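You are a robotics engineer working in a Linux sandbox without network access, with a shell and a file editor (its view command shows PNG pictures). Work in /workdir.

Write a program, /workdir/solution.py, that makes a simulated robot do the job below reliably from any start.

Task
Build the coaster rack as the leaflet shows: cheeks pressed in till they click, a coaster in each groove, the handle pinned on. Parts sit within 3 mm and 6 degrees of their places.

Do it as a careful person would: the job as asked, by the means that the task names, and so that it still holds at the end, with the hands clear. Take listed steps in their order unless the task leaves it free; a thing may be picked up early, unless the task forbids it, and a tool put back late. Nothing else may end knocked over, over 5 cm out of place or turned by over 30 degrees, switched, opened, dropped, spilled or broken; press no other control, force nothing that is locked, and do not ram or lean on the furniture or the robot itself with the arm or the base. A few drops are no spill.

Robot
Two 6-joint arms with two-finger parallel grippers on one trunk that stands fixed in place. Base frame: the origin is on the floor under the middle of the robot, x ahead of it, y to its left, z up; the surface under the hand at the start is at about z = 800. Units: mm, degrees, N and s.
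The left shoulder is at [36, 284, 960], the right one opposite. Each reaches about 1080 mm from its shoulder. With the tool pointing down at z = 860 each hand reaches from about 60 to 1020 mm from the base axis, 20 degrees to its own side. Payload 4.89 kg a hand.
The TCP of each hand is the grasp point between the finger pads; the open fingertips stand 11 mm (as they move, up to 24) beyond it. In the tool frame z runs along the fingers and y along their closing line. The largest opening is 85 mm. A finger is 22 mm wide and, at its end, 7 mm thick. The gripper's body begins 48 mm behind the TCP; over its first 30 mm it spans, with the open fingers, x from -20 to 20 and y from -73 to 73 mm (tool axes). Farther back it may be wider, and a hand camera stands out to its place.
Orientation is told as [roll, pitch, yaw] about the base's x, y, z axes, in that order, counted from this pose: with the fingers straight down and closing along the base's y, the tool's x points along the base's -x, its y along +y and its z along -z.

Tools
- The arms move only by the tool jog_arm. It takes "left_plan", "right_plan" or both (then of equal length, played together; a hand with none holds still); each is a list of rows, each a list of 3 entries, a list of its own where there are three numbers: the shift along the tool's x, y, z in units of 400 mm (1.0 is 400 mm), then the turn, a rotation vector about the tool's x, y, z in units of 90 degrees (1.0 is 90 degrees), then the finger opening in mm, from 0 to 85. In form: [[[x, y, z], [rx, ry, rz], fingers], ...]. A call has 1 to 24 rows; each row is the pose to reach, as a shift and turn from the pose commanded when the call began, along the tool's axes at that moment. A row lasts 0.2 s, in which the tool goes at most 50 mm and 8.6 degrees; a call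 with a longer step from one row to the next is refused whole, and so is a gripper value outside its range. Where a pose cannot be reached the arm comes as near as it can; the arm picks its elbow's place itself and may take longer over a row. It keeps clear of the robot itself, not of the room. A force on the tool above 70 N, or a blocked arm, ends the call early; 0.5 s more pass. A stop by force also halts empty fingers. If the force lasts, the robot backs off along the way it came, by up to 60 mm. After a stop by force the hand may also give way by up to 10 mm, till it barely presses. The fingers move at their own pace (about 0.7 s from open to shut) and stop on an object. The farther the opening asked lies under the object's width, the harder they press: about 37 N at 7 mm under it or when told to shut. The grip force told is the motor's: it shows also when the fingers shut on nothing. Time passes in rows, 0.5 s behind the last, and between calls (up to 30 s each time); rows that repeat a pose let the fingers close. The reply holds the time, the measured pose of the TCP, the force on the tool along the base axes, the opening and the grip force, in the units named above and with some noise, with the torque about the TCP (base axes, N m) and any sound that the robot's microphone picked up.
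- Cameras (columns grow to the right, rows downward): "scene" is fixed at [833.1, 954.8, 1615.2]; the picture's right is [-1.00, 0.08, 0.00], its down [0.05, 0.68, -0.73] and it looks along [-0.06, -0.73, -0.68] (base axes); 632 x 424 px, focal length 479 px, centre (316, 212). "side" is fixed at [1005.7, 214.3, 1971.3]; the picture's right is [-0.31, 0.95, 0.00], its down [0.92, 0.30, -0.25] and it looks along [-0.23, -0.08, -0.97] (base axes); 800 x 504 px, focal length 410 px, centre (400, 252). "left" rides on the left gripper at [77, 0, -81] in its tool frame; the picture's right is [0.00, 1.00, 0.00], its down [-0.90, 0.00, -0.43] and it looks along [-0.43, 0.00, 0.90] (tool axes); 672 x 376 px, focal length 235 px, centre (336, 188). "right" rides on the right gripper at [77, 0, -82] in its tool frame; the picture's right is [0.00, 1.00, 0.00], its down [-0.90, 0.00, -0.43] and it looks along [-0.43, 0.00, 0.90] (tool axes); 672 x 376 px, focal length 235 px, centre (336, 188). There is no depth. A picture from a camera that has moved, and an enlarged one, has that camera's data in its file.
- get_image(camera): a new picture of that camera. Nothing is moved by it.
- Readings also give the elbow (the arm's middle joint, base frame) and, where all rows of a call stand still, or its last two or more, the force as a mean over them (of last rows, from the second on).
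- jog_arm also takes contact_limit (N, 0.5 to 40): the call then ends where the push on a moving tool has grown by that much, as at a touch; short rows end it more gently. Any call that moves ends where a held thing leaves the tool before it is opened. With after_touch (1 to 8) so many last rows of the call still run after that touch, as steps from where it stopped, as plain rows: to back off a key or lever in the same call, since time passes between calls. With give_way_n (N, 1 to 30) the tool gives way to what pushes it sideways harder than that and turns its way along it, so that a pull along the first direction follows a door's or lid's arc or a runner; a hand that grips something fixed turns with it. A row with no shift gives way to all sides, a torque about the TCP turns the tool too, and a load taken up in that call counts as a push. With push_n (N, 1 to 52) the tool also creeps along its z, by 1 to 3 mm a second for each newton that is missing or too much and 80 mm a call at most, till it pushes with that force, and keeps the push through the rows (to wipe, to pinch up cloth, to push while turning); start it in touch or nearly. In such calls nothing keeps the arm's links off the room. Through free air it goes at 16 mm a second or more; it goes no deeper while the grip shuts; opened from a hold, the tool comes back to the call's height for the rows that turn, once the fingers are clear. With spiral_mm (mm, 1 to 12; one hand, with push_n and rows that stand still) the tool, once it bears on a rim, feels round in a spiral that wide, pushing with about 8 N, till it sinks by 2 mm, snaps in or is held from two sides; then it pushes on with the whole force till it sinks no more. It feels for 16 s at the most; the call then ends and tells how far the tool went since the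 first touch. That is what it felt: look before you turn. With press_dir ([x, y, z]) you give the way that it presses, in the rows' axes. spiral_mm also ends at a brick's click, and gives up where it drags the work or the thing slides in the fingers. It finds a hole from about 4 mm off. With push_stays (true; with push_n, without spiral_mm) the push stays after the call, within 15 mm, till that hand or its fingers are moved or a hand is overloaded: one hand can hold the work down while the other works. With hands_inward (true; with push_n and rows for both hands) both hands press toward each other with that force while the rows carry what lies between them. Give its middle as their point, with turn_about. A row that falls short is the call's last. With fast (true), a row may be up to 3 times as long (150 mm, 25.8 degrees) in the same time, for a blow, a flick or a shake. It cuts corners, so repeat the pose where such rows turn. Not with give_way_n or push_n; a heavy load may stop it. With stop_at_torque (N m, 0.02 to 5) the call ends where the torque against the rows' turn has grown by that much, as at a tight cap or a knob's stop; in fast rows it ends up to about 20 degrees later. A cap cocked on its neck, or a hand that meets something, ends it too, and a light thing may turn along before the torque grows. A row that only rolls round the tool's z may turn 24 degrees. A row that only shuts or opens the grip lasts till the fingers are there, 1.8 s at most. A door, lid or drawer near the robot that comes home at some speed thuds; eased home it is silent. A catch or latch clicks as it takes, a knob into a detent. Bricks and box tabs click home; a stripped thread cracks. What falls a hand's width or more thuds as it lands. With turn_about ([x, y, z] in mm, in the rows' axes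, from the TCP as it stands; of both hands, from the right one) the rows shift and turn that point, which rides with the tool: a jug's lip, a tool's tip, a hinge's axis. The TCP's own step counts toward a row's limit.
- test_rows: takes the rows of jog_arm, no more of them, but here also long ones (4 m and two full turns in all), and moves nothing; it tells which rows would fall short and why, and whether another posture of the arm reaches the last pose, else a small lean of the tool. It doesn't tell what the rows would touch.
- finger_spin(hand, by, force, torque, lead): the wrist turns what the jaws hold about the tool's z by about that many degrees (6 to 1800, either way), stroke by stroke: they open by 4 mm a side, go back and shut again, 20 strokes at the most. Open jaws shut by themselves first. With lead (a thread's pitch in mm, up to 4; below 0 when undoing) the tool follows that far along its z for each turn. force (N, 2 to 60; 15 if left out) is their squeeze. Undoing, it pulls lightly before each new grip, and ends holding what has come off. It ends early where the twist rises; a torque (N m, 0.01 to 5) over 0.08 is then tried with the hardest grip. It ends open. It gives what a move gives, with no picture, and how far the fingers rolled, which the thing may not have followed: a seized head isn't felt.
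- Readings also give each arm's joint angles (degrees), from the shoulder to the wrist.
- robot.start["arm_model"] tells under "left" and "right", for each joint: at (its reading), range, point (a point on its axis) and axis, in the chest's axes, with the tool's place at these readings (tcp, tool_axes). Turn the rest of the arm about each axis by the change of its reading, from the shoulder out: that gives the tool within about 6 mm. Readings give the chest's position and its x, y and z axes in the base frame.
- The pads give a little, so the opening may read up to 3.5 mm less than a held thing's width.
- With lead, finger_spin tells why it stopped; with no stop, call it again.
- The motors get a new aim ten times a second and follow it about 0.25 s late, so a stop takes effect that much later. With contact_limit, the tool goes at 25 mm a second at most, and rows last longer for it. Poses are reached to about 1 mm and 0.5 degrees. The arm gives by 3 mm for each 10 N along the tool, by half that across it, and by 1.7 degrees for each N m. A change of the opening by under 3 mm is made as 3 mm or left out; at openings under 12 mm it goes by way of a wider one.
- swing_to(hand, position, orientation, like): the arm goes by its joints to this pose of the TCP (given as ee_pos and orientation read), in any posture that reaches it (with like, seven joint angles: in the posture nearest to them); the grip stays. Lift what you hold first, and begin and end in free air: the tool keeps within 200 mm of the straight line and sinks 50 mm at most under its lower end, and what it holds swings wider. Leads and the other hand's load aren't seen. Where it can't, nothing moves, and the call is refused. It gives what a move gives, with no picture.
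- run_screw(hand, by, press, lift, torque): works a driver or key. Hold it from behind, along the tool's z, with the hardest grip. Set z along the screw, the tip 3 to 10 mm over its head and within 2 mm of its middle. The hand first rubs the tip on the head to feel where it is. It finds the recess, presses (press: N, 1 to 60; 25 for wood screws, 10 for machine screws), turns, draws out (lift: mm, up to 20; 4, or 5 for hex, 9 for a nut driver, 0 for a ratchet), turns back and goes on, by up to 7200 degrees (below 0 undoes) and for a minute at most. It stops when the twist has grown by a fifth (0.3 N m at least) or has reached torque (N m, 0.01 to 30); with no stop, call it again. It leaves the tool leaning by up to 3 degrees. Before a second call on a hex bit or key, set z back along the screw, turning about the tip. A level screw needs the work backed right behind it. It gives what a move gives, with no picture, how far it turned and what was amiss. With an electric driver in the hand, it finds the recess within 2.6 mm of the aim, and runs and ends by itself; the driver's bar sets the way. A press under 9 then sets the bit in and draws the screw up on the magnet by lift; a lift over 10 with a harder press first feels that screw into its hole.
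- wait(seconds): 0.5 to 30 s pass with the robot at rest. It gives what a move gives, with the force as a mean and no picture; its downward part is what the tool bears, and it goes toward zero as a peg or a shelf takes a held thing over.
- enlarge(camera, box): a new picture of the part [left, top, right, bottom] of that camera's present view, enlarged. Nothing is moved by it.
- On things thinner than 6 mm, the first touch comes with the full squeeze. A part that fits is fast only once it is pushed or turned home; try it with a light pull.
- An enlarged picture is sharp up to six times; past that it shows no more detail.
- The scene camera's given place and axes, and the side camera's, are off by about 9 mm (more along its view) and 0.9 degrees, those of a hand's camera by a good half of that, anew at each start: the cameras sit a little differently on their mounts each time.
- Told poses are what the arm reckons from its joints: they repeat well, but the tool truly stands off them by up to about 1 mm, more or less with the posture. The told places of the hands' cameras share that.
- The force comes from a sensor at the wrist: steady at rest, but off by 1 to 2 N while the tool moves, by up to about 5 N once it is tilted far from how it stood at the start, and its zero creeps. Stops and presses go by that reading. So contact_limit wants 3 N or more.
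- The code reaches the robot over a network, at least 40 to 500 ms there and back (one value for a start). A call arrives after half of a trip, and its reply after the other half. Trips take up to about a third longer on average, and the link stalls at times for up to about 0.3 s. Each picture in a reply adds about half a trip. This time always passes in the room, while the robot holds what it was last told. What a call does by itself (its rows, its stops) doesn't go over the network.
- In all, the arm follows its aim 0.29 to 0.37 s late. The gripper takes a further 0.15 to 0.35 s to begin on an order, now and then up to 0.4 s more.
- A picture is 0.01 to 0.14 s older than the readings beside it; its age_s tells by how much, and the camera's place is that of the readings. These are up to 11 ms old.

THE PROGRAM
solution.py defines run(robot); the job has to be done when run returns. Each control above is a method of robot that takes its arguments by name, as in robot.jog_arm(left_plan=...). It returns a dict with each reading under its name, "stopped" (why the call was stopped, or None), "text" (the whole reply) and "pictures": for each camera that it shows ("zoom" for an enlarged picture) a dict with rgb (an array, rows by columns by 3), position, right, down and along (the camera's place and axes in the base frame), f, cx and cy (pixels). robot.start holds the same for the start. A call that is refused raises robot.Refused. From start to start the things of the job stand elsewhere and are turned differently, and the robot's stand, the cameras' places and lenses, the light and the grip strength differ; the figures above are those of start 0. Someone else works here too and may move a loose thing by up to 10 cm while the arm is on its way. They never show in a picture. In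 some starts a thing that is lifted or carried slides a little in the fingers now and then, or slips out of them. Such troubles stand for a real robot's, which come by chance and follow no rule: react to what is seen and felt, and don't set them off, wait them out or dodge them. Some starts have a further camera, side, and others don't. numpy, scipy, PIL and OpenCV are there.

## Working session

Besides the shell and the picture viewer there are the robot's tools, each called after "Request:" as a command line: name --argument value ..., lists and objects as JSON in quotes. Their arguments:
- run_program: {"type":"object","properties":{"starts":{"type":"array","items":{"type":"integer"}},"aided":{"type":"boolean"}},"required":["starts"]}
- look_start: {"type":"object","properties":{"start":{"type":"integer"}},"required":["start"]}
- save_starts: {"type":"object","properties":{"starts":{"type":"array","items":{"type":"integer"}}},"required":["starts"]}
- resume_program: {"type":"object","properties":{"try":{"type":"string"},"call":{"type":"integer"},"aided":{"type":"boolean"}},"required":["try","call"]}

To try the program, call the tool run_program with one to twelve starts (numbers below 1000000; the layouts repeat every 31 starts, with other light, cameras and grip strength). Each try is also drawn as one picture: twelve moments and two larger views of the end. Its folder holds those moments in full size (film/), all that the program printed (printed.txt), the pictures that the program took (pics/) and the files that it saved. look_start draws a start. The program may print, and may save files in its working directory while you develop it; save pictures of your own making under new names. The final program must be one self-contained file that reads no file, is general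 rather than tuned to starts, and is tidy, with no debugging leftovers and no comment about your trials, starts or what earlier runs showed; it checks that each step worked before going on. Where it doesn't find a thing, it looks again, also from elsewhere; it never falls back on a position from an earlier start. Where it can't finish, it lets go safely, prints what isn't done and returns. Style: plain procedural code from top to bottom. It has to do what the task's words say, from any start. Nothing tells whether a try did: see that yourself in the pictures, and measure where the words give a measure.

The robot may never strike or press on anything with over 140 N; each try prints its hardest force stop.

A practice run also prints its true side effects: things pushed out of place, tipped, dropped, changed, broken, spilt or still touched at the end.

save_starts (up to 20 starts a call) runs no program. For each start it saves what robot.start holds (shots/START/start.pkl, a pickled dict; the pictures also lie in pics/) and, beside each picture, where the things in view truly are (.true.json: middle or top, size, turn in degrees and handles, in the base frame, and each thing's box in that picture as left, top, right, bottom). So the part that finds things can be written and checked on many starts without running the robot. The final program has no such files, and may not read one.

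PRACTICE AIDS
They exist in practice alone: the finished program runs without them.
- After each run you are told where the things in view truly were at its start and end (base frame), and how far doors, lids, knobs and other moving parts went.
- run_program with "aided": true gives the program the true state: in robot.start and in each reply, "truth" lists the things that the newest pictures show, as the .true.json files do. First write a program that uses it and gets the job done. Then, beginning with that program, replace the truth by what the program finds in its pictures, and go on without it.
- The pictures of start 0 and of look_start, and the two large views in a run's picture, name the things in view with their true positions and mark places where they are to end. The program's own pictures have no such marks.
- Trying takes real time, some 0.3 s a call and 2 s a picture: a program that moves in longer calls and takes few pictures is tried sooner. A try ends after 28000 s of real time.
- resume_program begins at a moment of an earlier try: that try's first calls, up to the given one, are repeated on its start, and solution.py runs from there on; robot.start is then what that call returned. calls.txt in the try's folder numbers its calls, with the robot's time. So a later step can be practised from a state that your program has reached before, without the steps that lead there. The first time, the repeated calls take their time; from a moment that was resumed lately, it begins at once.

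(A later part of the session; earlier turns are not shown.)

Request:
run_program --starts '[1,2,3,5,7,9,10,11,13,14,15,16]' --aided true

```text
start 1: the program ran to its end; ended at 697 s after 400 calls; force stops 0; side effects: none; picture: runs/022_start1/film.png
truly, at the start (base frame, mm): oiled coaster middle [947.0, 247.0, 859.0], turned -135.0 degrees; oiled coaster middle [921.0, 222.0, 859.0], turned -135.0 degrees; oiled coaster middle [896.0, 196.0, 859.0], turned -135.0 degrees; oiled coaster middle [870.0, 171.0, 859.0], turned -135.0 degrees; tusk pin middle [674.0, -127.0, 816.0], turned -8.0 degrees; tusk pin middle [524.0, -201.0, 807.0], turned 133.0 degrees; rack handle middle [802.0, 11.0, 822.0], turned -135.0 degrees; rack cheek middle [646.0, -54.0, 884.0], turned -135.0 degrees; rack cheek middle [612.0, -88.0, 884.0], turned -135.0 degrees; rack foot middle [737.0, 77.0, 819.0], turned -135.0 degrees; rack kit board middle [757.0, 57.0, 811.0], turned -135.0 degrees; clamp pad middle [702.0, -255.0, 830.0], slid to -0.0 (shut 0.0, open 30.0)
truly, at the end (base frame, mm): oiled coaster middle [747.0, 86.0, 864.0], turned -135.0 degrees; oiled coaster middle [726.0, 65.0, 864.0], turned -135.0 degrees; oiled coaster middle [768.0, 108.0, 864.0], turned -135.0 degrees; oiled coaster middle [705.0, 44.0, 864.0], turned -135.0 degrees; tusk pin middle [796.0, 135.0, 945.0], turned 45.0 degrees; tusk pin middle [676.0, 16.0, 945.0], turned -134.0 degrees; rack handle middle [736.0, 76.0, 935.0], turned -135.0 degrees; rack cheek middle [792.0, 132.0, 890.0], turned -135.0 degrees; rack cheek middle [681.0, 20.0, 890.0], turned -135.0 degrees; rack foot middle [736.0, 76.0, 819.0], turned -135.0 degrees; rack kit board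 middle [757.0, 57.0, 811.0], turned -135.0 degrees; pine blank middle [1004.0, -17.0, 834.0], turned -133.0 degrees; pine blank middle [1003.0, -17.0, 822.0], turned -133.0 degrees; pine blank middle [1003.0, -17.0, 810.0], turned -135.0 degrees; blue parts box middle [1043.0, 25.0, 822.0], turned -135.0 degrees; pine blank middle [1082.0, 66.0, 834.0], turned -134.0 degrees
truly, parts that move: clamp pad slides from 0 (shut) to 30 (open) mm: -0 at the start, -0 to -0 on the way, -0 at the end; press platen slides from 0 (shut) to 70 (open) mm: -0 at the start, -0 to -0 on the way, -0 at the end; fittings drawer slides from 0 (shut) to 340 (open) mm: 0 at the start, 0 to 0 on the way, 0 at the end; transfer pusher slides from 0 (shut) to 122 (open) mm: -0 at the start, -0 to -0 on the way, -0 at the end; packing drawer slides from 0 (shut) to 340 (open) mm: 0 at the start, 0 to 0 on the way, 0 at the end

start 2: the program ran to its end; ended at 935 s after 508 calls; force stops 0; side effects: none; picture: runs/022_start2/film.png
truly, at the start (base frame, mm): oiled coaster middle [876.0, 106.0, 859.0], turned -135.0 degrees; oiled coaster middle [851.0, 80.0, 859.0], turned -135.0 degrees; oiled coaster middle [825.0, 55.0, 859.0], turned -135.0 degrees; oiled coaster middle [800.0, 29.0, 859.0], turned -135.0 degrees; tusk pin middle [401.0, -240.0, 812.0], turned 12.0 degrees; tusk pin middle [536.0, -318.0, 817.0], turned -111.0 degrees; rack handle middle [607.0, -21.0, 813.0], turned -138.0 degrees; rack cheek middle [576.0, -195.0, 884.0], turned -135.0 degrees; rack cheek middle [542.0, -229.0, 884.0], turned -135.0 degrees; clamp pad middle [631.0, -397.0, 830.0], slid to -0.0 (shut 0.0, open 30.0); press platen middle [784.0, -420.0, 946.0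], slid to -0.0 (shut 0.0, open 70.0); rack foot middle [666.0, -65.0, 819.0], turned -135.0 degrees; rack kit board middle [686.0, -85.0, 811.0], turned -135.0 degrees; black suction head middle [607.0, -600.0, 885.0], turned -135.0 degrees; grooved pine coaster middle [711.0, -519.0, 864.0], turned -135.0 degrees; transfer pusher middle [645.0, -601.0, 873.0], slid to -0.0 (shut 0.0, open 122.0)
truly, at the end (base frame, mm): oiled coaster middle [677.0, -54.0, 864.0], turned -135.0 degrees; oiled coaster middle [656.0, -75.0, 864.0], turned -135.0 degrees; oiled coaster middle [699.0, -33.0, 864.0], turned -135.0 degrees; oiled coaster middle [635.0, -97.0, 864.0], turned -135.0 degrees; tusk pin middle [727.0, -5.0, 945.0], turned 45.0 degrees; tusk pin middle [607.0, -124.0, 945.0], turned -135.0 degrees; rack handle middle [667.0, -64.0, 935.0], turned -135.0 degrees; rack cheek middle [723.0, -9.0, 890.0], turned -135.0 degrees; rack cheek middle [611.0, -121.0, 890.0], turned -136.0 degrees; rack foot middle [667.0, -65.0, 819.0], turned -135.0 degrees; rack kit board middle [686.0, -85.0, 811.0], turned -135.0 degrees; clamp pad middle [631.0, -397.0, 830.0], slid to -0.0 (shut 0.0, open 30.0); press platen middle [784.0, -420.0, 946.0], slid to -0.0 (shut 0.0, open 70.0); fittings drawer middle [636.0, -151.0, 675.0], slid to 0.0 (shut 0.0, open 340.0); pine blank middle [933.0, -159.0, 834.0], turned -133.0 degrees; pine blank middle [932.0, -158.0, 822.0], turned -133.0 degrees
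truly, parts that move: clamp pad slides from 0 (shut) to 30 (open) mm: -0 at the start, -0 to -0 on the way, -0 at the end; press platen slides from 0 (shut) to 70 (open) mm: -0 at the start, -0 to -0 on the way, -0 at the end; transfer pusher slides from 0 (shut) to 122 (open) mm: -0 at the start, -0 to -0 on the way, -0 at the end; fittings drawer slides from 0 (shut) to 340 (open) mm: 0 at the start, 0 to 0 on the way, 0 at the end; packing drawer slides from 0 (shut) to 340 (open) mm: 0 at the start, 0 to 0 on the way, 0 at the end

start 3: the program ran to its end; ended at 689 s after 423 calls; force stops 0; side effects: none; picture: runs/022_start3/film.png
truly, at the start (base frame, mm): oiled coaster middle [395.0, 694.0, 859.0], turned -90.0 degrees; oiled coaster middle [395.0, 658.0, 859.0], turned -90.0 degrees; oiled coaster middle [395.0, 622.0, 859.0], turned -90.0 degrees; oiled coaster middle [395.0, 586.0, 859.0], turned -90.0 degrees; tusk pin middle [478.0, 228.0, 815.0], turned -166.0 degrees; tusk pin middle [501.0, 144.0, 807.0], turned 80.0 degrees; rack handle middle [506.0, 628.0, 812.0], turned -84.0 degrees; rack cheek middle [395.0, 269.0, 884.0], turned -90.0 degrees; rack cheek middle [395.0, 221.0, 884.0], turned -90.0 degrees; rack foot middle [367.0, 425.0, 819.0], turned -90.0 degrees; rack kit board middle [395.0, 425.0, 811.0], turned -90.0 degrees; pine blank middle [622.0, 547.0, 834.0], turned -88.0 degrees; pine blank middle [621.0, 547.0, 822.0], turned -88.0 degrees; cork scrap middle [657.0, -88.0, 879.0], turned -90.0 degrees; pine blank middle [622.0, 547.0, 810.0], turned -90.0 degrees; clamp pad middle [577.0, 166.0, 830.0], slid to -0.0 (shut 0.0, open 30.0)
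truly, at the end (base frame, mm): oiled coaster middle [395.0, 694.0, 859.0], turned -90.0 degrees; oiled coaster middle [435.0, 555.0, 856.0], turned -90.0 degrees; oiled coaster middle [368.0, 470.0, 864.0], turned -89.0 degrees; oiled coaster middle [368.0, 380.0, 864.0], turned -90.0 degrees; tusk pin middle [478.0, 228.0, 815.0], turned -166.0 degrees; tusk pin middle [501.0, 144.0, 807.0], turned 80.0 degrees; rack handle middle [507.0, 628.0, 812.0], turned -84.0 degrees; rack cheek middle [368.0, 504.0, 890.0], turned -90.0 degrees; rack cheek middle [368.0, 346.0, 890.0], turned -90.0 degrees; rack foot middle [368.0, 425.0, 819.0], turned -90.0 degrees; rack kit board middle [395.0, 425.0, 811.0], turned -90.0 degrees; pine blank middle [622.0, 547.0, 834.0], turned -88.0 degrees; pine blank middle [621.0, 547.0, 822.0], turned -88.0 degrees; pine blank middle [622.0, 547.0, 810.0], turned -90.0 degrees; pine blank middle [619.0, 662.0, 834.0], turned -89.0 degrees; blue parts box middle [620.0, 605.0, 822.0], turned -90.0 degrees
truly, parts that move: clamp pad slides from 0 (shut) to 30 (open) mm: -0 at the start, -0 to -0 on the way, -0 at the end; press platen slides from 0 (shut) to 70 (open) mm: -0 at the start, -0 to -0 on the way, -0 at the end; fittings drawer slides from 0 (shut) to 340 (open) mm: 0 at the start, 0 to 0 on the way, 0 at the end
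Stopped: a coaster would not go home. Not fitted: coaster, coaster, handle, pin, pin

start 5: the program ran to its end; ended at 1015 s after 503 calls; force stops 0; side effects: none; picture: runs/022_start5/film.png
truly, at the start (base frame, mm): oiled coaster middle [445.0, 794.0, 859.0], turned -90.0 degrees; oiled coaster middle [445.0, 758.0, 859.0], turned -90.0 degrees; oiled coaster middle [445.0, 722.0, 859.0], turned -90.0 degrees; oiled coaster middle [445.0, 686.0, 859.0], turned -90.0 degrees; tusk pin middle [380.0, 293.0, 816.0], turned -139.0 degrees; tusk pin middle [451.0, 181.0, 807.0], turned 156.0 degrees; rack handle middle [509.0, 525.0, 822.0], turned -90.0 degrees; rack cheek middle [445.0, 369.0, 884.0], turned -90.0 degrees; rack cheek middle [445.0, 321.0, 884.0], turned -90.0 degrees; coaster rack leaflet middle [479.0, 1078.0, 933.0], turned -91.0 degrees; cork scrap middle [707.0, 13.0, 879.0], turned -90.0 degrees; short grey plastic strip middle [620.0, -18.0, 808.0], turned -90.0 degrees; cork scrap middle [727.0, 11.0, 879.0], turned -90.0 degrees; black suction head middle [753.0, 105.0, 885.0], turned -90.0 degrees; clear acrylic offcut middle [544.0, -4.0, 755.0], turned -108.0 degrees; grey plastic plate middle [656.0, -19.0, 807.0], turned -90.0 degrees
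truly, at the end (base frame, mm): oiled coaster middle [417.0, 539.0, 864.0], turned -90.0 degrees; oiled coaster middle [417.0, 510.0, 864.0], turned -90.0 degrees; oiled coaster middle [416.0, 569.0, 864.0], turned -90.0 degrees; oiled coaster middle [417.0, 480.0, 864.0], turned -90.0 degrees; tusk pin middle [417.0, 439.0, 945.0], turned -90.0 degrees; tusk pin middle [418.0, 608.0, 945.0], turned 90.0 degrees; rack handle middle [417.0, 524.0, 935.0], turned -90.0 degrees; rack cheek middle [417.0, 603.0, 890.0], turned -90.0 degrees; rack cheek middle [417.0, 445.0, 890.0], turned -90.0 degrees; rack foot middle [417.0, 524.0, 819.0], turned -90.0 degrees; rack kit board middle [445.0, 525.0, 811.0], turned -90.0 degrees; pine blank middle [672.0, 647.0, 834.0], turned -88.0 degrees; pine blank middle [671.0, 647.0, 822.0], turned -88.0 degrees; blue parts box middle [670.0, 705.0, 822.0], turned -90.0 degrees; pine blank middle [669.0, 762.0, 834.0], turned -89.0 degrees; pine blank middle [670.0, 764.0, 822.0], turned -90.0 degrees
truly, parts that move: tools drawer slides from 0 (shut) to 340 (open) mm: 0 at the start, 0 to 0 on the way, 0 at the end; press platen slides from 0 (shut) to 70 (open) mm: -0 at the start, -0 to -0 on the way, -0 at the end; clamp pad slides from 0 (shut) to 30 (open) mm: -0 at the start, -0 to -0 on the way, -0 at the end; fittings drawer slides from 0 (shut) to 340 (open) mm: 0 at the start, 0 to 0 on the way, 0 at the end; transfer pusher slides from 0 (shut) to 122 (open) mm: -0 at the start, -0 to -0 on the way, -0 at the end; packing drawer slides from 0 (shut) to 340 (open) mm: 0 at the start, 0 to 0 on the way, 0 at the end

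start 7: the program ran to its end; ended at 621 s after 356 calls; force stops 0; side effects: none; picture: runs/022_start7/film.png
truly, at the start (base frame, mm): oiled coaster middle [876.0, 106.0, 859.0], turned -135.0 degrees; oiled coaster middle [851.0, 80.0, 859.0], turned -135.0 degrees; oiled coaster middle [825.0, 55.0, 859.0], turned -135.0 degrees; oiled coaster middle [800.0, 29.0, 859.0], turned -135.0 degrees; tusk pin middle [429.0, -241.0, 816.0], turned 117.0 degrees; tusk pin middle [489.0, -413.0, 807.0], turned 121.0 degrees; rack handle middle [741.0, -148.0, 822.0], turned 66.0 degrees; rack cheek middle [576.0, -195.0, 884.0], turned -135.0 degrees; rack cheek middle [542.0, -229.0, 884.0], turned -135.0 degrees; clamp pad middle [631.0, -397.0, 830.0], slid to -0.0 (shut 0.0, open 30.0); press platen middle [784.0, -420.0, 946.0], slid to -0.0 (shut 0.0, open 70.0); rack foot middle [666.0, -65.0, 819.0], turned -135.0 degrees; black suction head middle [607.0, -600.0, 885.0], turned -135.0 degrees; grooved pine coaster middle [711.0, -519.0, 864.0], turned -135.0 degrees; rack kit board middle [686.0, -85.0, 811.0], turned -135.0 degrees; transfer pusher middle [645.0, -601.0, 873.0], slid to -0.0 (shut 0.0, open 122.0)
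truly, at the end (base frame, mm): oiled coaster middle [676.0, -55.0, 864.0], turned -134.0 degrees; oiled coaster middle [655.0, -76.0, 864.0], turned -135.0 degrees; oiled coaster middle [697.0, -34.0, 864.0], turned -135.0 degrees; oiled coaster middle [634.0, -97.0, 864.0], turned -135.0 degrees; tusk pin middle [606.0, -126.0, 945.0], turned -135.0 degrees; tusk pin middle [725.0, -6.0, 945.0], turned 45.0 degrees; rack handle middle [666.0, -66.0, 935.0], turned 45.0 degrees; rack cheek middle [722.0, -10.0, 890.0], turned -135.0 degrees; rack cheek middle [610.0, -121.0, 890.0], turned -135.0 degrees; rack foot middle [666.0, -65.0, 819.0], turned -135.0 degrees; rack kit board middle [686.0, -85.0, 811.0], turned -135.0 degrees; pine blank middle [933.0, -159.0, 834.0], turned -133.0 degrees; pine blank middle [932.0, -158.0, 822.0], turned -133.0 degrees; pine blank middle [932.0, -159.0, 810.0], turned -135.0 degrees; blue parts box middle [972.0, -116.0, 822.0], turned -135.0 degrees; pine blank middle [1012.0, -75.0, 834.0], turned -134.0 degrees
truly, parts that move: clamp pad slides from 0 (shut) to 30 (open) mm: -0 at the start, -0 to -0 on the way, -0 at the end; press platen slides from 0 (shut) to 70 (open) mm: -0 at the start, -0 to -0 on the way, -0 at the end; transfer pusher slides from 0 (shut) to 122 (open) mm: -0 at the start, -0 to -0 on the way, -0 at the end; fittings drawer slides from 0 (shut) to 340 (open) mm: 0 at the start, 0 to 0 on the way, 0 at the end; packing drawer slides from 0 (shut) to 340 (open) mm: 0 at the start, 0 to 0 on the way, 0 at the end

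start 9: the program ran to its end; ended at 533 s after 286 calls; force stops 0; side effects: none; picture: runs/022_start9/film.png
truly, at the start (base frame, mm): oiled coaster middle [947.0, 176.0, 859.0], turned -135.0 degrees; oiled coaster middle [921.0, 151.0, 859.0], turned -135.0 degrees; oiled coaster middle [896.0, 125.0, 859.0], turned -135.0 degrees; oiled coaster middle [870.0, 100.0, 859.0], turned -135.0 degrees; tusk pin middle [629.0, 7.0, 807.0], turned -125.0 degrees; tusk pin middle [527.0, -287.0, 807.0], turned 114.0 degrees; rack handle middle [802.0, -59.0, 822.0], turned -135.0 degrees; rack cheek middle [646.0, -124.0, 884.0], turned -135.0 degrees; rack cheek middle [612.0, -158.0, 884.0], turned -135.0 degrees; rack foot middle [737.0, 6.0, 819.0], turned -135.0 degrees; clamp pad middle [702.0, -326.0, 830.0], slid to -0.0 (shut 0.0, open 30.0); rack kit board middle [757.0, -14.0, 811.0], turned -135.0 degrees; clear acrylic offcut middle [453.0, -458.0, 755.0], turned -153.0 degrees; short grey plastic strip middle [496.0, -522.0, 808.0], turned -135.0 degrees; cork scrap middle [580.0, -562.0, 879.0], turned -135.0 degrees; grey plastic plate middle [521.0, -549.0, 807.0], turned -135.0 degrees
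truly, at the end (base frame, mm): oiled coaster middle [747.0, 15.0, 864.0], turned -135.0 degrees; oiled coaster middle [726.0, -6.0, 864.0], turned -135.0 degrees; oiled coaster middle [769.0, 36.0, 864.0], turned -136.0 degrees; oiled coaster middle [705.0, -27.0, 864.0], turned -135.0 degrees; tusk pin middle [548.0, -119.0, 816.0], turned -135.0 degrees; tusk pin middle [527.0, -287.0, 807.0], turned 114.0 degrees; rack handle middle [793.0, -63.0, 822.0], turned -134.0 degrees; rack cheek middle [793.0, 61.0, 890.0], turned -135.0 degrees; rack cheek middle [681.0, -51.0, 890.0], turned -135.0 degrees; rack foot middle [737.0, 5.0, 819.0], turned -135.0 degrees; rack kit board middle [757.0, -14.0, 811.0], turned -135.0 degrees; pine blank middle [1004.0, -88.0, 834.0], turned -133.0 degrees; pine blank middle [1003.0, -87.0, 822.0], turned -133.0 degrees; pine blank middle [1003.0, -88.0, 810.0], turned -135.0 degrees; blue parts box middle [1043.0, -46.0, 822.0], turned -135.0 degrees; pine blank middle [1082.0, -4.0, 834.0], turned -134.0 degrees
truly, parts that move: clamp pad slides from 0 (shut) to 30 (open) mm: -0 at the start, -0 to -0 on the way, -0 at the end; press platen slides from 0 (shut) to 70 (open) mm: -0 at the start, -0 to -0 on the way, -0 at the end; fittings drawer slides from 0 (shut) to 340 (open) mm: 0 at the start, 0 to 0 on the way, 0 at the end; transfer pusher slides from 0 (shut) to 122 (open) mm: -0 at the start, -0 to -0 on the way, -0 at the end; packing drawer slides from 0 (shut) to 340 (open) mm: 0 at the start, 0 to 0 on the way, 0 at the end
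Stopped: a handle lies where the fingers cannot get at it. Not fitted: handle, pin, pin

start 10: the program ran to its end; ended at 875 s after 393 calls; force stops 0; side effects: none; picture: runs/022_start10/film.png
truly, at the start (base frame, mm): oiled coaster middle [445.0, 794.0, 859.0], turned -90.0 degrees; oiled coaster middle [445.0, 758.0, 859.0], turned -90.0 degrees; oiled coaster middle [445.0, 722.0, 859.0], turned -90.0 degrees; oiled coaster middle [445.0, 686.0, 859.0], turned -90.0 degrees; tusk pin middle [390.0, 288.0, 816.0], turned 168.0 degrees; tusk pin middle [545.0, 256.0, 812.0], turned 178.0 degrees; rack handle middle [509.0, 525.0, 822.0], turned -90.0 degrees; rack cheek middle [445.0, 369.0, 884.0], turned -90.0 degrees; rack cheek middle [445.0, 321.0, 884.0], turned -90.0 degrees; rack foot middle [417.0, 525.0, 819.0], turned -90.0 degrees; rack kit board middle [445.0, 525.0, 811.0], turned -90.0 degrees; cork scrap middle [707.0, 13.0, 879.0], turned -90.0 degrees; short grey plastic strip middle [620.0, -18.0, 808.0], turned -90.0 degrees; cork scrap middle [727.0, 11.0, 879.0], turned -90.0 degrees; long grey plastic bar middle [620.0, -81.0, 809.0], turned -90.0 degrees; grey plastic plate middle [656.0, -19.0, 807.0], turned -90.0 degrees
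truly, at the end (base frame, mm): oiled coaster middle [417.0, 540.0, 864.0], turned -90.0 degrees; oiled coaster middle [417.0, 509.0, 864.0], turned -90.0 degrees; oiled coaster middle [416.0, 569.0, 864.0], turned -90.0 degrees; oiled coaster middle [416.0, 480.0, 864.0], turned -90.0 degrees; tusk pin middle [417.0, 439.0, 945.0], turned -90.0 degrees; tusk pin middle [417.0, 609.0, 945.0], turned 90.0 degrees; rack handle middle [417.0, 524.0, 935.0], turned -90.0 degrees; rack cheek middle [417.0, 603.0, 890.0], turned -90.0 degrees; rack cheek middle [417.0, 445.0, 890.0], turned -89.0 degrees; rack foot middle [417.0, 524.0, 819.0], turned -90.0 degrees; rack kit board middle [445.0, 525.0, 811.0], turned -90.0 degrees; pine blank middle [672.0, 647.0, 834.0], turned -88.0 degrees; pine blank middle [671.0, 647.0, 822.0], turned -88.0 degrees; blue parts box middle [670.0, 705.0, 822.0], turned -90.0 degrees; pine blank middle [669.0, 762.0, 834.0], turned -89.0 degrees; pine blank middle [670.0, 762.0, 810.0], turned -88.0 degrees
truly, parts that move: clamp pad slides from 0 (shut) to 30 (open) mm: -0 at the start, -0 to -0 on the way, -0 at the end; press platen slides from 0 (shut) to 70 (open) mm: -0 at the start, -0 to -0 on the way, -0 at the end; fittings drawer slides from 0 (shut) to 340 (open) mm: 0 at the start, 0 to 0 on the way, 0 at the end; transfer pusher slides from 0 (shut) to 122 (open) mm: -0 at the start, -0 to -0 on the way, -0 at the end; packing drawer slides from 0 (shut) to 340 (open) mm: 0 at the start, 0 to 0 on the way, 0 at the end

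start 11: the program ran to its end; ended at 799 s after 442 calls; force stops 0; side effects: none; picture: runs/022_start11/film.png
truly, at the start (base frame, mm): oiled coaster middle [445.0, 794.0, 859.0], turned -90.0 degrees; oiled coaster middle [445.0, 758.0, 859.0], turned -90.0 degrees; oiled coaster middle [445.0, 722.0, 859.0], turned -90.0 degrees; oiled coaster middle [445.0, 686.0, 859.0], turned -90.0 degrees; tusk pin middle [375.0, 374.0, 816.0], turned -3.0 degrees; tusk pin middle [524.0, 206.0, 811.0], turned 104.0 degrees; rack handle middle [505.0, 570.0, 822.0], turned 86.0 degrees; rack cheek middle [445.0, 369.0, 884.0], turned -90.0 degrees; rack cheek middle [445.0, 321.0, 884.0], turned -90.0 degrees; rack foot middle [417.0, 525.0, 819.0], turned -90.0 degrees; rack kit board middle [445.0, 525.0, 811.0], turned -90.0 degrees; short grey plastic strip middle [620.0, -18.0, 808.0], turned -90.0 degrees; cork scrap middle [708.0, 12.0, 879.0], turned -90.0 degrees; clear acrylic offcut middle [544.0, -4.0, 755.0], turned -108.0 degrees; cork scrap middle [728.0, 11.0, 879.0], turned -90.0 degrees; grey plastic plate middle [656.0, -20.0, 807.0], turned -90.0 degrees
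truly, at the end (base frame, mm): oiled coaster middle [418.0, 540.0, 864.0], turned -90.0 degrees; oiled coaster middle [417.0, 511.0, 864.0], turned -90.0 degrees; oiled coaster middle [418.0, 571.0, 864.0], turned -90.0 degrees; oiled coaster middle [417.0, 480.0, 864.0], turned -90.0 degrees; tusk pin middle [418.0, 610.0, 945.0], turned 90.0 degrees; tusk pin middle [417.0, 441.0, 945.0], turned -90.0 degrees; rack handle middle [418.0, 526.0, 935.0], turned 90.0 degrees; rack cheek middle [417.0, 605.0, 890.0], turned -90.0 degrees; rack cheek middle [417.0, 447.0, 890.0], turned -90.0 degrees; rack foot middle [417.0, 526.0, 819.0], turned -90.0 degrees; rack kit board middle [445.0, 525.0, 811.0], turned -90.0 degrees; clamp pad middle [627.0, 266.0, 830.0], slid to -0.0 (shut 0.0, open 30.0); press platen middle [751.0, 357.0, 946.0], slid to -0.0 (shut 0.0, open 70.0); fittings drawer middle [457.0, 443.0, 675.0], slid to 0.0 (shut 0.0, open 340.0); pine blank middle [672.0, 647.0, 834.0], turned -88.0 degrees; pine blank middle [671.0, 647.0, 822.0], turned -88.0 degrees
truly, parts that move: press platen slides from 0 (shut) to 70 (open) mm: -0 at the start, -0 to -0 on the way, -0 at the end; clamp pad slides from 0 (shut) to 30 (open) mm: -0 at the start, -0 to -0 on the way, -0 at the end; transfer pusher slides from 0 (shut) to 122 (open) mm: -0 at the start, -0 to -0 on the way, -0 at the end; fittings drawer slides from 0 (shut) to 340 (open) mm: 0 at the start, 0 to 0 on the way, 0 at the end; packing drawer slides from 0 (shut) to 340 (open) mm: 0 at the start, 0 to 0 on the way, 0 at the end

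start 13: the program ran to its end; ended at 197 s after 112 calls; force stops 0; side effects: none; picture: runs/022_start13/film.png
truly, at the start (base frame, mm): oiled coaster middle [911.0, 212.0, 859.0], turned -135.0 degrees; oiled coaster middle [886.0, 186.0, 859.0], turned -135.0 degrees; oiled coaster middle [861.0, 161.0, 859.0], turned -135.0 degrees; oiled coaster middle [835.0, 135.0, 859.0], turned -135.0 degrees; tusk pin middle [616.0, 45.0, 815.0], turned -108.0 degrees; tusk pin middle [495.0, -207.0, 811.0], turned 55.0 degrees; rack handle middle [735.0, -116.0, 814.0], turned 44.0 degrees; rack cheek middle [611.0, -89.0, 884.0], turned -135.0 degrees; rack cheek middle [577.0, -123.0, 884.0], turned -135.0 degrees; clamp pad middle [667.0, -291.0, 830.0], slid to -0.0 (shut 0.0, open 30.0); rack foot middle [701.0, 41.0, 819.0], turned -135.0 degrees; press platen middle [819.0, -314.0, 946.0], slid to -0.0 (shut 0.0, open 70.0); rack kit board middle [721.0, 21.0, 811.0], turned -135.0 degrees
truly, at the end (base frame, mm): oiled coaster middle [911.0, 212.0, 859.0], turned -135.0 degrees; oiled coaster middle [886.0, 186.0, 859.0], turned -135.0 degrees; oiled coaster middle [861.0, 161.0, 859.0], turned -135.0 degrees; oiled coaster middle [835.0, 135.0, 859.0], turned -135.0 degrees; tusk pin middle [536.0, -35.0, 814.0], turned -89.0 degrees; tusk pin middle [495.0, -207.0, 811.0], turned 55.0 degrees; rack handle middle [736.0, -116.0, 814.0], turned 44.0 degrees; rack cheek middle [757.0, 97.0, 890.0], turned -135.0 degrees; rack cheek middle [645.0, -15.0, 890.0], turned -135.0 degrees; rack foot middle [701.0, 41.0, 819.0], turned -135.0 degrees; rack kit board middle [721.0, 21.0, 811.0], turned -135.0 degrees; clamp pad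 middle [667.0, -291.0, 830.0], slid to -0.0 (shut 0.0, open 30.0); fittings drawer middle [671.0, -45.0, 675.0], slid to 0.0 (shut 0.0, open 340.0); press platen middle [819.0, -314.0, 946.0], slid to -0.0 (shut 0.0, open 70.0)
truly, parts that move: clamp pad slides from 0 (shut) to 30 (open) mm: -0 at the start, -0 to -0 on the way, -0 at the end; press platen slides from 0 (shut) to 70 (open) mm: -0 at the start, -0 to -0 on the way, -0 at the end; fittings drawer slides from 0 (shut) to 340 (open) mm: 0 at the start, 0 to 0 on the way, 0 at the end; packing drawer slides from 0 (shut) to 340 (open) mm: 0 at the start, 0 to 0 on the way, 0 at the end
Stopped: there is no room to set a pin down. Not fitted: coaster, coaster, coaster, coaster, handle, pin, pin

start 14: the program ran to its end; ended at 704 s after 401 calls; force stops 0; side effects: none; picture: runs/022_start14/film.png
truly, at the start (base frame, mm): oiled coaster middle [947.0, 176.0, 859.0], turned -135.0 degrees; oiled coaster middle [921.0, 151.0, 859.0], turned -135.0 degrees; oiled coaster middle [896.0, 125.0, 859.0], turned -135.0 degrees; oiled coaster middle [870.0, 100.0, 859.0], turned -135.0 degrees; tusk pin middle [573.0, -40.0, 811.0], turned -66.0 degrees; tusk pin middle [622.0, -280.0, 815.0], turned -157.0 degrees; rack handle middle [802.0, -59.0, 822.0], turned -135.0 degrees; rack cheek middle [646.0, -124.0, 884.0], turned -135.0 degrees; rack cheek middle [612.0, -158.0, 884.0], turned -135.0 degrees; clamp pad middle [702.0, -326.0, 830.0], slid to -0.0 (shut 0.0, open 30.0); cork scrap middle [580.0, -562.0, 879.0], turned -135.0 degrees; black suction head middle [677.0, -529.0, 885.0], turned -135.0 degrees; short grey plastic strip middle [496.0, -522.0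, 808.0], turned -135.0 degrees; clear acrylic offcut middle [453.0, -458.0, 755.0], turned -153.0 degrees; cork scrap middle [593.0, -577.0, 879.0], turned -135.0 degrees; press platen middle [854.0, -349.0, 946.0], slid to -0.0 (shut 0.0, open 70.0)
truly, at the end (base frame, mm): oiled coaster middle [746.0, 16.0, 864.0], turned -135.0 degrees; oiled coaster middle [725.0, -5.0, 864.0], turned -135.0 degrees; oiled coaster middle [767.0, 37.0, 864.0], turned -135.0 degrees; oiled coaster middle [704.0, -27.0, 864.0], turned -135.0 degrees; tusk pin middle [796.0, 65.0, 945.0], turned 45.0 degrees; tusk pin middle [676.0, -55.0, 945.0], turned -135.0 degrees; rack handle middle [736.0, 5.0, 935.0], turned -135.0 degrees; rack cheek middle [792.0, 61.0, 890.0], turned -135.0 degrees; rack cheek middle [680.0, -50.0, 890.0], turned -135.0 degrees; rack foot middle [736.0, 5.0, 819.0], turned -135.0 degrees; rack kit board middle [757.0, -14.0, 811.0], turned -135.0 degrees; pine blank middle [1004.0, -88.0, 834.0], turned -133.0 degrees; pine blank middle [1003.0, -88.0, 822.0], turned -133.0 degrees; pine blank middle [1003.0, -88.0, 810.0], turned -135.0 degrees; blue parts box middle [1043.0, -46.0, 822.0], turned -135.0 degrees; pine blank middle [1082.0, -5.0, 834.0], turned -134.0 degrees
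truly, parts that move: clamp pad slides from 0 (shut) to 30 (open) mm: -0 at the start, -0 to -0 on the way, -0 at the end; press platen slides from 0 (shut) to 70 (open) mm: -0 at the start, -0 to -0 on the way, -0 at the end; fittings drawer slides from 0 (shut) to 340 (open) mm: 0 at the start, 0 to 0 on the way, 0 at the end; packing drawer slides from 0 (shut) to 340 (open) mm: 0 at the start, 0 to 0 on the way, 0 at the end; transfer pusher slides from 0 (shut) to 122 (open) mm: -0 at the start, -0 to -0 on the way, -0 at the end

start 15: the program ran to its end; ended at 499 s after 321 calls; force stops 0; side effects: none; picture: runs/022_start15/film.png
truly, at the start (base frame, mm): oiled coaster middle [876.0, 176.0, 859.0], turned -135.0 degrees; oiled coaster middle [851.0, 151.0, 859.0], turned -135.0 degrees; oiled coaster middle [825.0, 125.0, 859.0], turned -135.0 degrees; oiled coaster middle [800.0, 100.0, 859.0], turned -135.0 degrees; tusk pin middle [422.0, -135.0, 811.0], turned -164.0 degrees; tusk pin middle [573.0, -326.0, 807.0], turned 120.0 degrees; rack handle middle [723.0, -119.0, 816.0], turned -135.0 degrees; rack cheek middle [576.0, -124.0, 884.0], turned -135.0 degrees; rack cheek middle [542.0, -158.0, 884.0], turned -135.0 degrees; clamp pad middle [631.0, -326.0, 830.0], slid to -0.0 (shut 0.0, open 30.0); clear acrylic offcut middle [382.0, -458.0, 755.0], turned -153.0 degrees; rack foot middle [666.0, 6.0, 819.0], turned -135.0 degrees; short grey plastic strip middle [426.0, -522.0, 808.0], turned -135.0 degrees; black suction head middle [607.0, -529.0, 885.0], turned -135.0 degrees; press platen middle [784.0, -349.0, 946.0], slid to -0.0 (shut 0.0, open 70.0); cork scrap middle [523.0, -577.0, 879.0], turned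 -135.0 degrees
truly, at the end (base frame, mm): oiled coaster middle [676.0, 16.0, 864.0], turned -135.0 degrees; oiled coaster middle [656.0, -5.0, 864.0], turned -135.0 degrees; oiled coaster middle [698.0, 38.0, 864.0], turned -134.0 degrees; oiled coaster middle [634.0, -26.0, 864.0], turned -134.0 degrees; tusk pin middle [422.0, -135.0, 811.0], turned -163.0 degrees; tusk pin middle [573.0, -326.0, 807.0], turned 120.0 degrees; rack handle middle [723.0, -119.0, 816.0], turned -135.0 degrees; rack cheek middle [721.0, 62.0, 890.0], turned -135.0 degrees; rack cheek middle [610.0, -51.0, 890.0], turned -135.0 degrees; rack foot middle [666.0, 5.0, 819.0], turned -135.0 degrees; rack kit board middle [686.0, -14.0, 811.0], turned -135.0 degrees; pine blank middle [933.0, -88.0, 834.0], turned -133.0 degrees; pine blank middle [932.0, -87.0, 822.0], turned -133.0 degrees; pine blank middle [932.0, -88.0, 810.0], turned -135.0 degrees; press platen middle [784.0, -349.0, 946.0], slid to -0.0 (shut 0.0, open 70.0); blue parts box middle [972.0, -46.0, 822.0], turned -135.0 degrees
truly, parts that move: clamp pad slides from 0 (shut) to 30 (open) mm: -0 at the start, -0 to -0 on the way, -0 at the end; press platen slides from 0 (shut) to 70 (open) mm: -0 at the start, -0 to -0 on the way, -0 at the end; fittings drawer slides from 0 (shut) to 340 (open) mm: 0 at the start, 0 to 0 on the way, 0 at the end; transfer pusher slides from 0 (shut) to 122 (open) mm: -0 at the start, -0 to -0 on the way, -0 at the end
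Stopped: a handle lies where the fingers cannot get at it. Not fitted: handle, pin, pin

start 16: the program ran to its end; ended at 806 s after 465 calls; force stops 0; side effects: none; picture: runs/022_start16/film.png
truly, at the start (base frame, mm): oiled coaster middle [911.0, 141.0, 859.0], turned -135.0 degrees; oiled coaster middle [886.0, 115.0, 859.0], turned -135.0 degrees; oiled coaster middle [861.0, 90.0, 859.0], turned -135.0 degrees; oiled coaster middle [835.0, 64.0, 859.0], turned -135.0 degrees; tusk pin middle [481.0, -190.0, 816.0], turned -131.0 degrees; tusk pin middle [480.0, -316.0, 807.0], turned -84.0 degrees; rack handle middle [867.0, -51.0, 817.0], turned 38.0 degrees; rack cheek middle [611.0, -160.0, 884.0], turned -135.0 degrees; rack cheek middle [577.0, -194.0, 884.0], turned -135.0 degrees; clamp pad middle [667.0, -361.0, 830.0], slid to -0.0 (shut 0.0, open 30.0); press platen middle [819.0, -385.0, 946.0], slid to -0.0 (shut 0.0, open 70.0); rack foot middle [701.0, -30.0, 819.0], turned -135.0 degrees; black suction head middle [642.0, -564.0, 885.0], turned -135.0 degrees; rack kit board middle [721.0, -49.0, 811.0], turned -135.0 degrees; grooved pine coaster middle [746.0, -484.0, 864.0], turned -135.0 degrees; short grey plastic strip middle [461.0, -557.0, 808.0], turned -135.0 degrees
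truly, at the end (base frame, mm): oiled coaster middle [712.0, -19.0, 864.0], turned -135.0 degrees; oiled coaster middle [691.0, -40.0, 864.0], turned -135.0 degrees; oiled coaster middle [734.0, 1.0, 864.0], turned -135.0 degrees; oiled coaster middle [669.0, -61.0, 864.0], turned -136.0 degrees; tusk pin middle [481.0, -190.0, 816.0], turned -131.0 degrees; tusk pin middle [480.0, -316.0, 807.0], turned -84.0 degrees; rack handle middle [893.0, -6.0, 815.0], turned 46.0 degrees; rack cheek middle [758.0, 26.0, 890.0], turned -136.0 degrees; rack cheek middle [645.0, -85.0, 890.0], turned -136.0 degrees; rack kit board middle [721.0, -50.0, 811.0], turned -135.0 degrees; pine blank middle [968.0, -123.0, 834.0], turned -133.0 degrees; rack foot middle [702.0, -30.0, 819.0], turned -135.0 degrees; pine blank middle [968.0, -123.0, 822.0], turned -133.0 degrees; pine blank middle [968.0, -124.0, 810.0], turned -135.0 degrees; blue parts box middle [1008.0, -81.0, 822.0], turned -135.0 degrees; pine blank middle [1047.0, -40.0, 834.0], turned -134.0 degrees
truly, parts that move: clamp pad slides from 0 (shut) to 30 (open) mm: -0 at the start, -0 to -0 on the way, -0 at the end; press platen slides from 0 (shut) to 70 (open) mm: -0 at the start, -0 to -0 on the way, -0 at the end; fittings drawer slides from 0 (shut) to 340 (open) mm: 0 at the start, 0 to 0 on the way, 0 at the end
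Stopped: a handle would not go home. Not fitted: handle, pin, pin
```

```bash
cd /workdir; cat > S <<'E'
#!/bin/sh
# S run start: only the unusual lines
./L $1 $2 | grep -a 'grip\|slid\|LOST\|MISSED\|SNAG\|spot\|fed\|took\|short \[\|NO TRAV\|hover\|closely\|placed\|pressed' | awk '/ grip /{ if ($0 ~ /\] 0\.[0-6]/) print; next} /hover/{ if ($0 ~ /\] 0\.[0-6]/) print; next} /placed/{ if ($0 ~ /\] 0\.[0-5]/) print; next} /pressed/{ if ($0 !~ /snap/) print; next} /closely/{ if ($NF<0.75) print; next} /fed/{ if ($0 !~ /\(0, 0\) short -?[012]\./) print; next} /took/{f=$5; next} {print} END{print "force",f}' | cut -c1-${W:-125} | head -${N:-14}
E
chmod +x S; ls runs | tail -3
```

```text
022_start5
022_start7
022_start9
```

```bash
cd /workdir && ls && wc -l src/* && cat build.sh && cat L S
```

```text
L
S
__pycache__
build.sh
cal.pkl
cal0.npy
cloud.npy
ex1.py
ex10.py
ex11.py
ex2.py
ex3.py
ex4.py
ex5.py
ex6.py
ex7.py
ex8.py
ex9.py
lib0.py
lib1.py
lib2.py
pics
runs
shots
solution.py
src
src_v1
start0
t1.py
t10.py
t11.py
t12.py
t13.py
t14.py
t2.py
t3.py
t4.py
t5.py
t6.py
t7.py
t8.py
t9.py
tools
view
   56 src/a_base.py
  130 src/b_arm.py
  138 src/c_shapes.py
  160 src/d_see.py
   76 src/e_sweep.py
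   67 src/f_kinds.py
  159 src/g_room.py
  155 src/h_look.py
  193 src/i_carry.py
  231 src/j_build.py
   13 src/z_dev.py
 1378 total
#!/bin/sh
cd /workdir
if [ "$1" = final ]; then cat src/[a-y]_*.py | grep -v '#DEV' > solution.py; else cat src/[a-z]_*.py > solution.py; fi
python3 -m py_compile solution.py && wc -l solution.py
#!/bin/sh
# L run start [from-line-count]
grep -v ' stop stopped in row [0-9]* : touch\| lined \| rack \[' runs/$1_start$2/log.txt | tail -n ${3:-1000} | sed 's/array//g; s/  */ /g; s/\[ /[/g; s/\. / /g; s/\.\]/]/g; s/\.,/,/g; s/-0 /0 /g' | cut -c1-${4:-170}
#!/bin/sh
# S run start: only the unusual lines
./L $1 $2 | grep -a 'grip\|slid\|LOST\|MISSED\|SNAG\|spot\|fed\|took\|short \[\|NO TRAV\|hover\|closely\|placed\|pressed' | awk '/ grip /{ if ($0 ~ /\] 0\.[0-6]/) print; next} /hover/{ if ($0 ~ /\] 0\.[0-6]/) print; next} /placed/{ if ($0 ~ /\] 0\.[0-5]/) print; next} /pressed/{ if ($0 !~ /snap/) print; next} /closely/{ if ($NF<0.75) print; next} /fed/{ if ($0 !~ /\(0, 0\) short -?[012]\./) print; next} /took/{f=$5; next} {print} END{print "force",f}' | cut -c1-${W:-125} | head -${N:-14}
```

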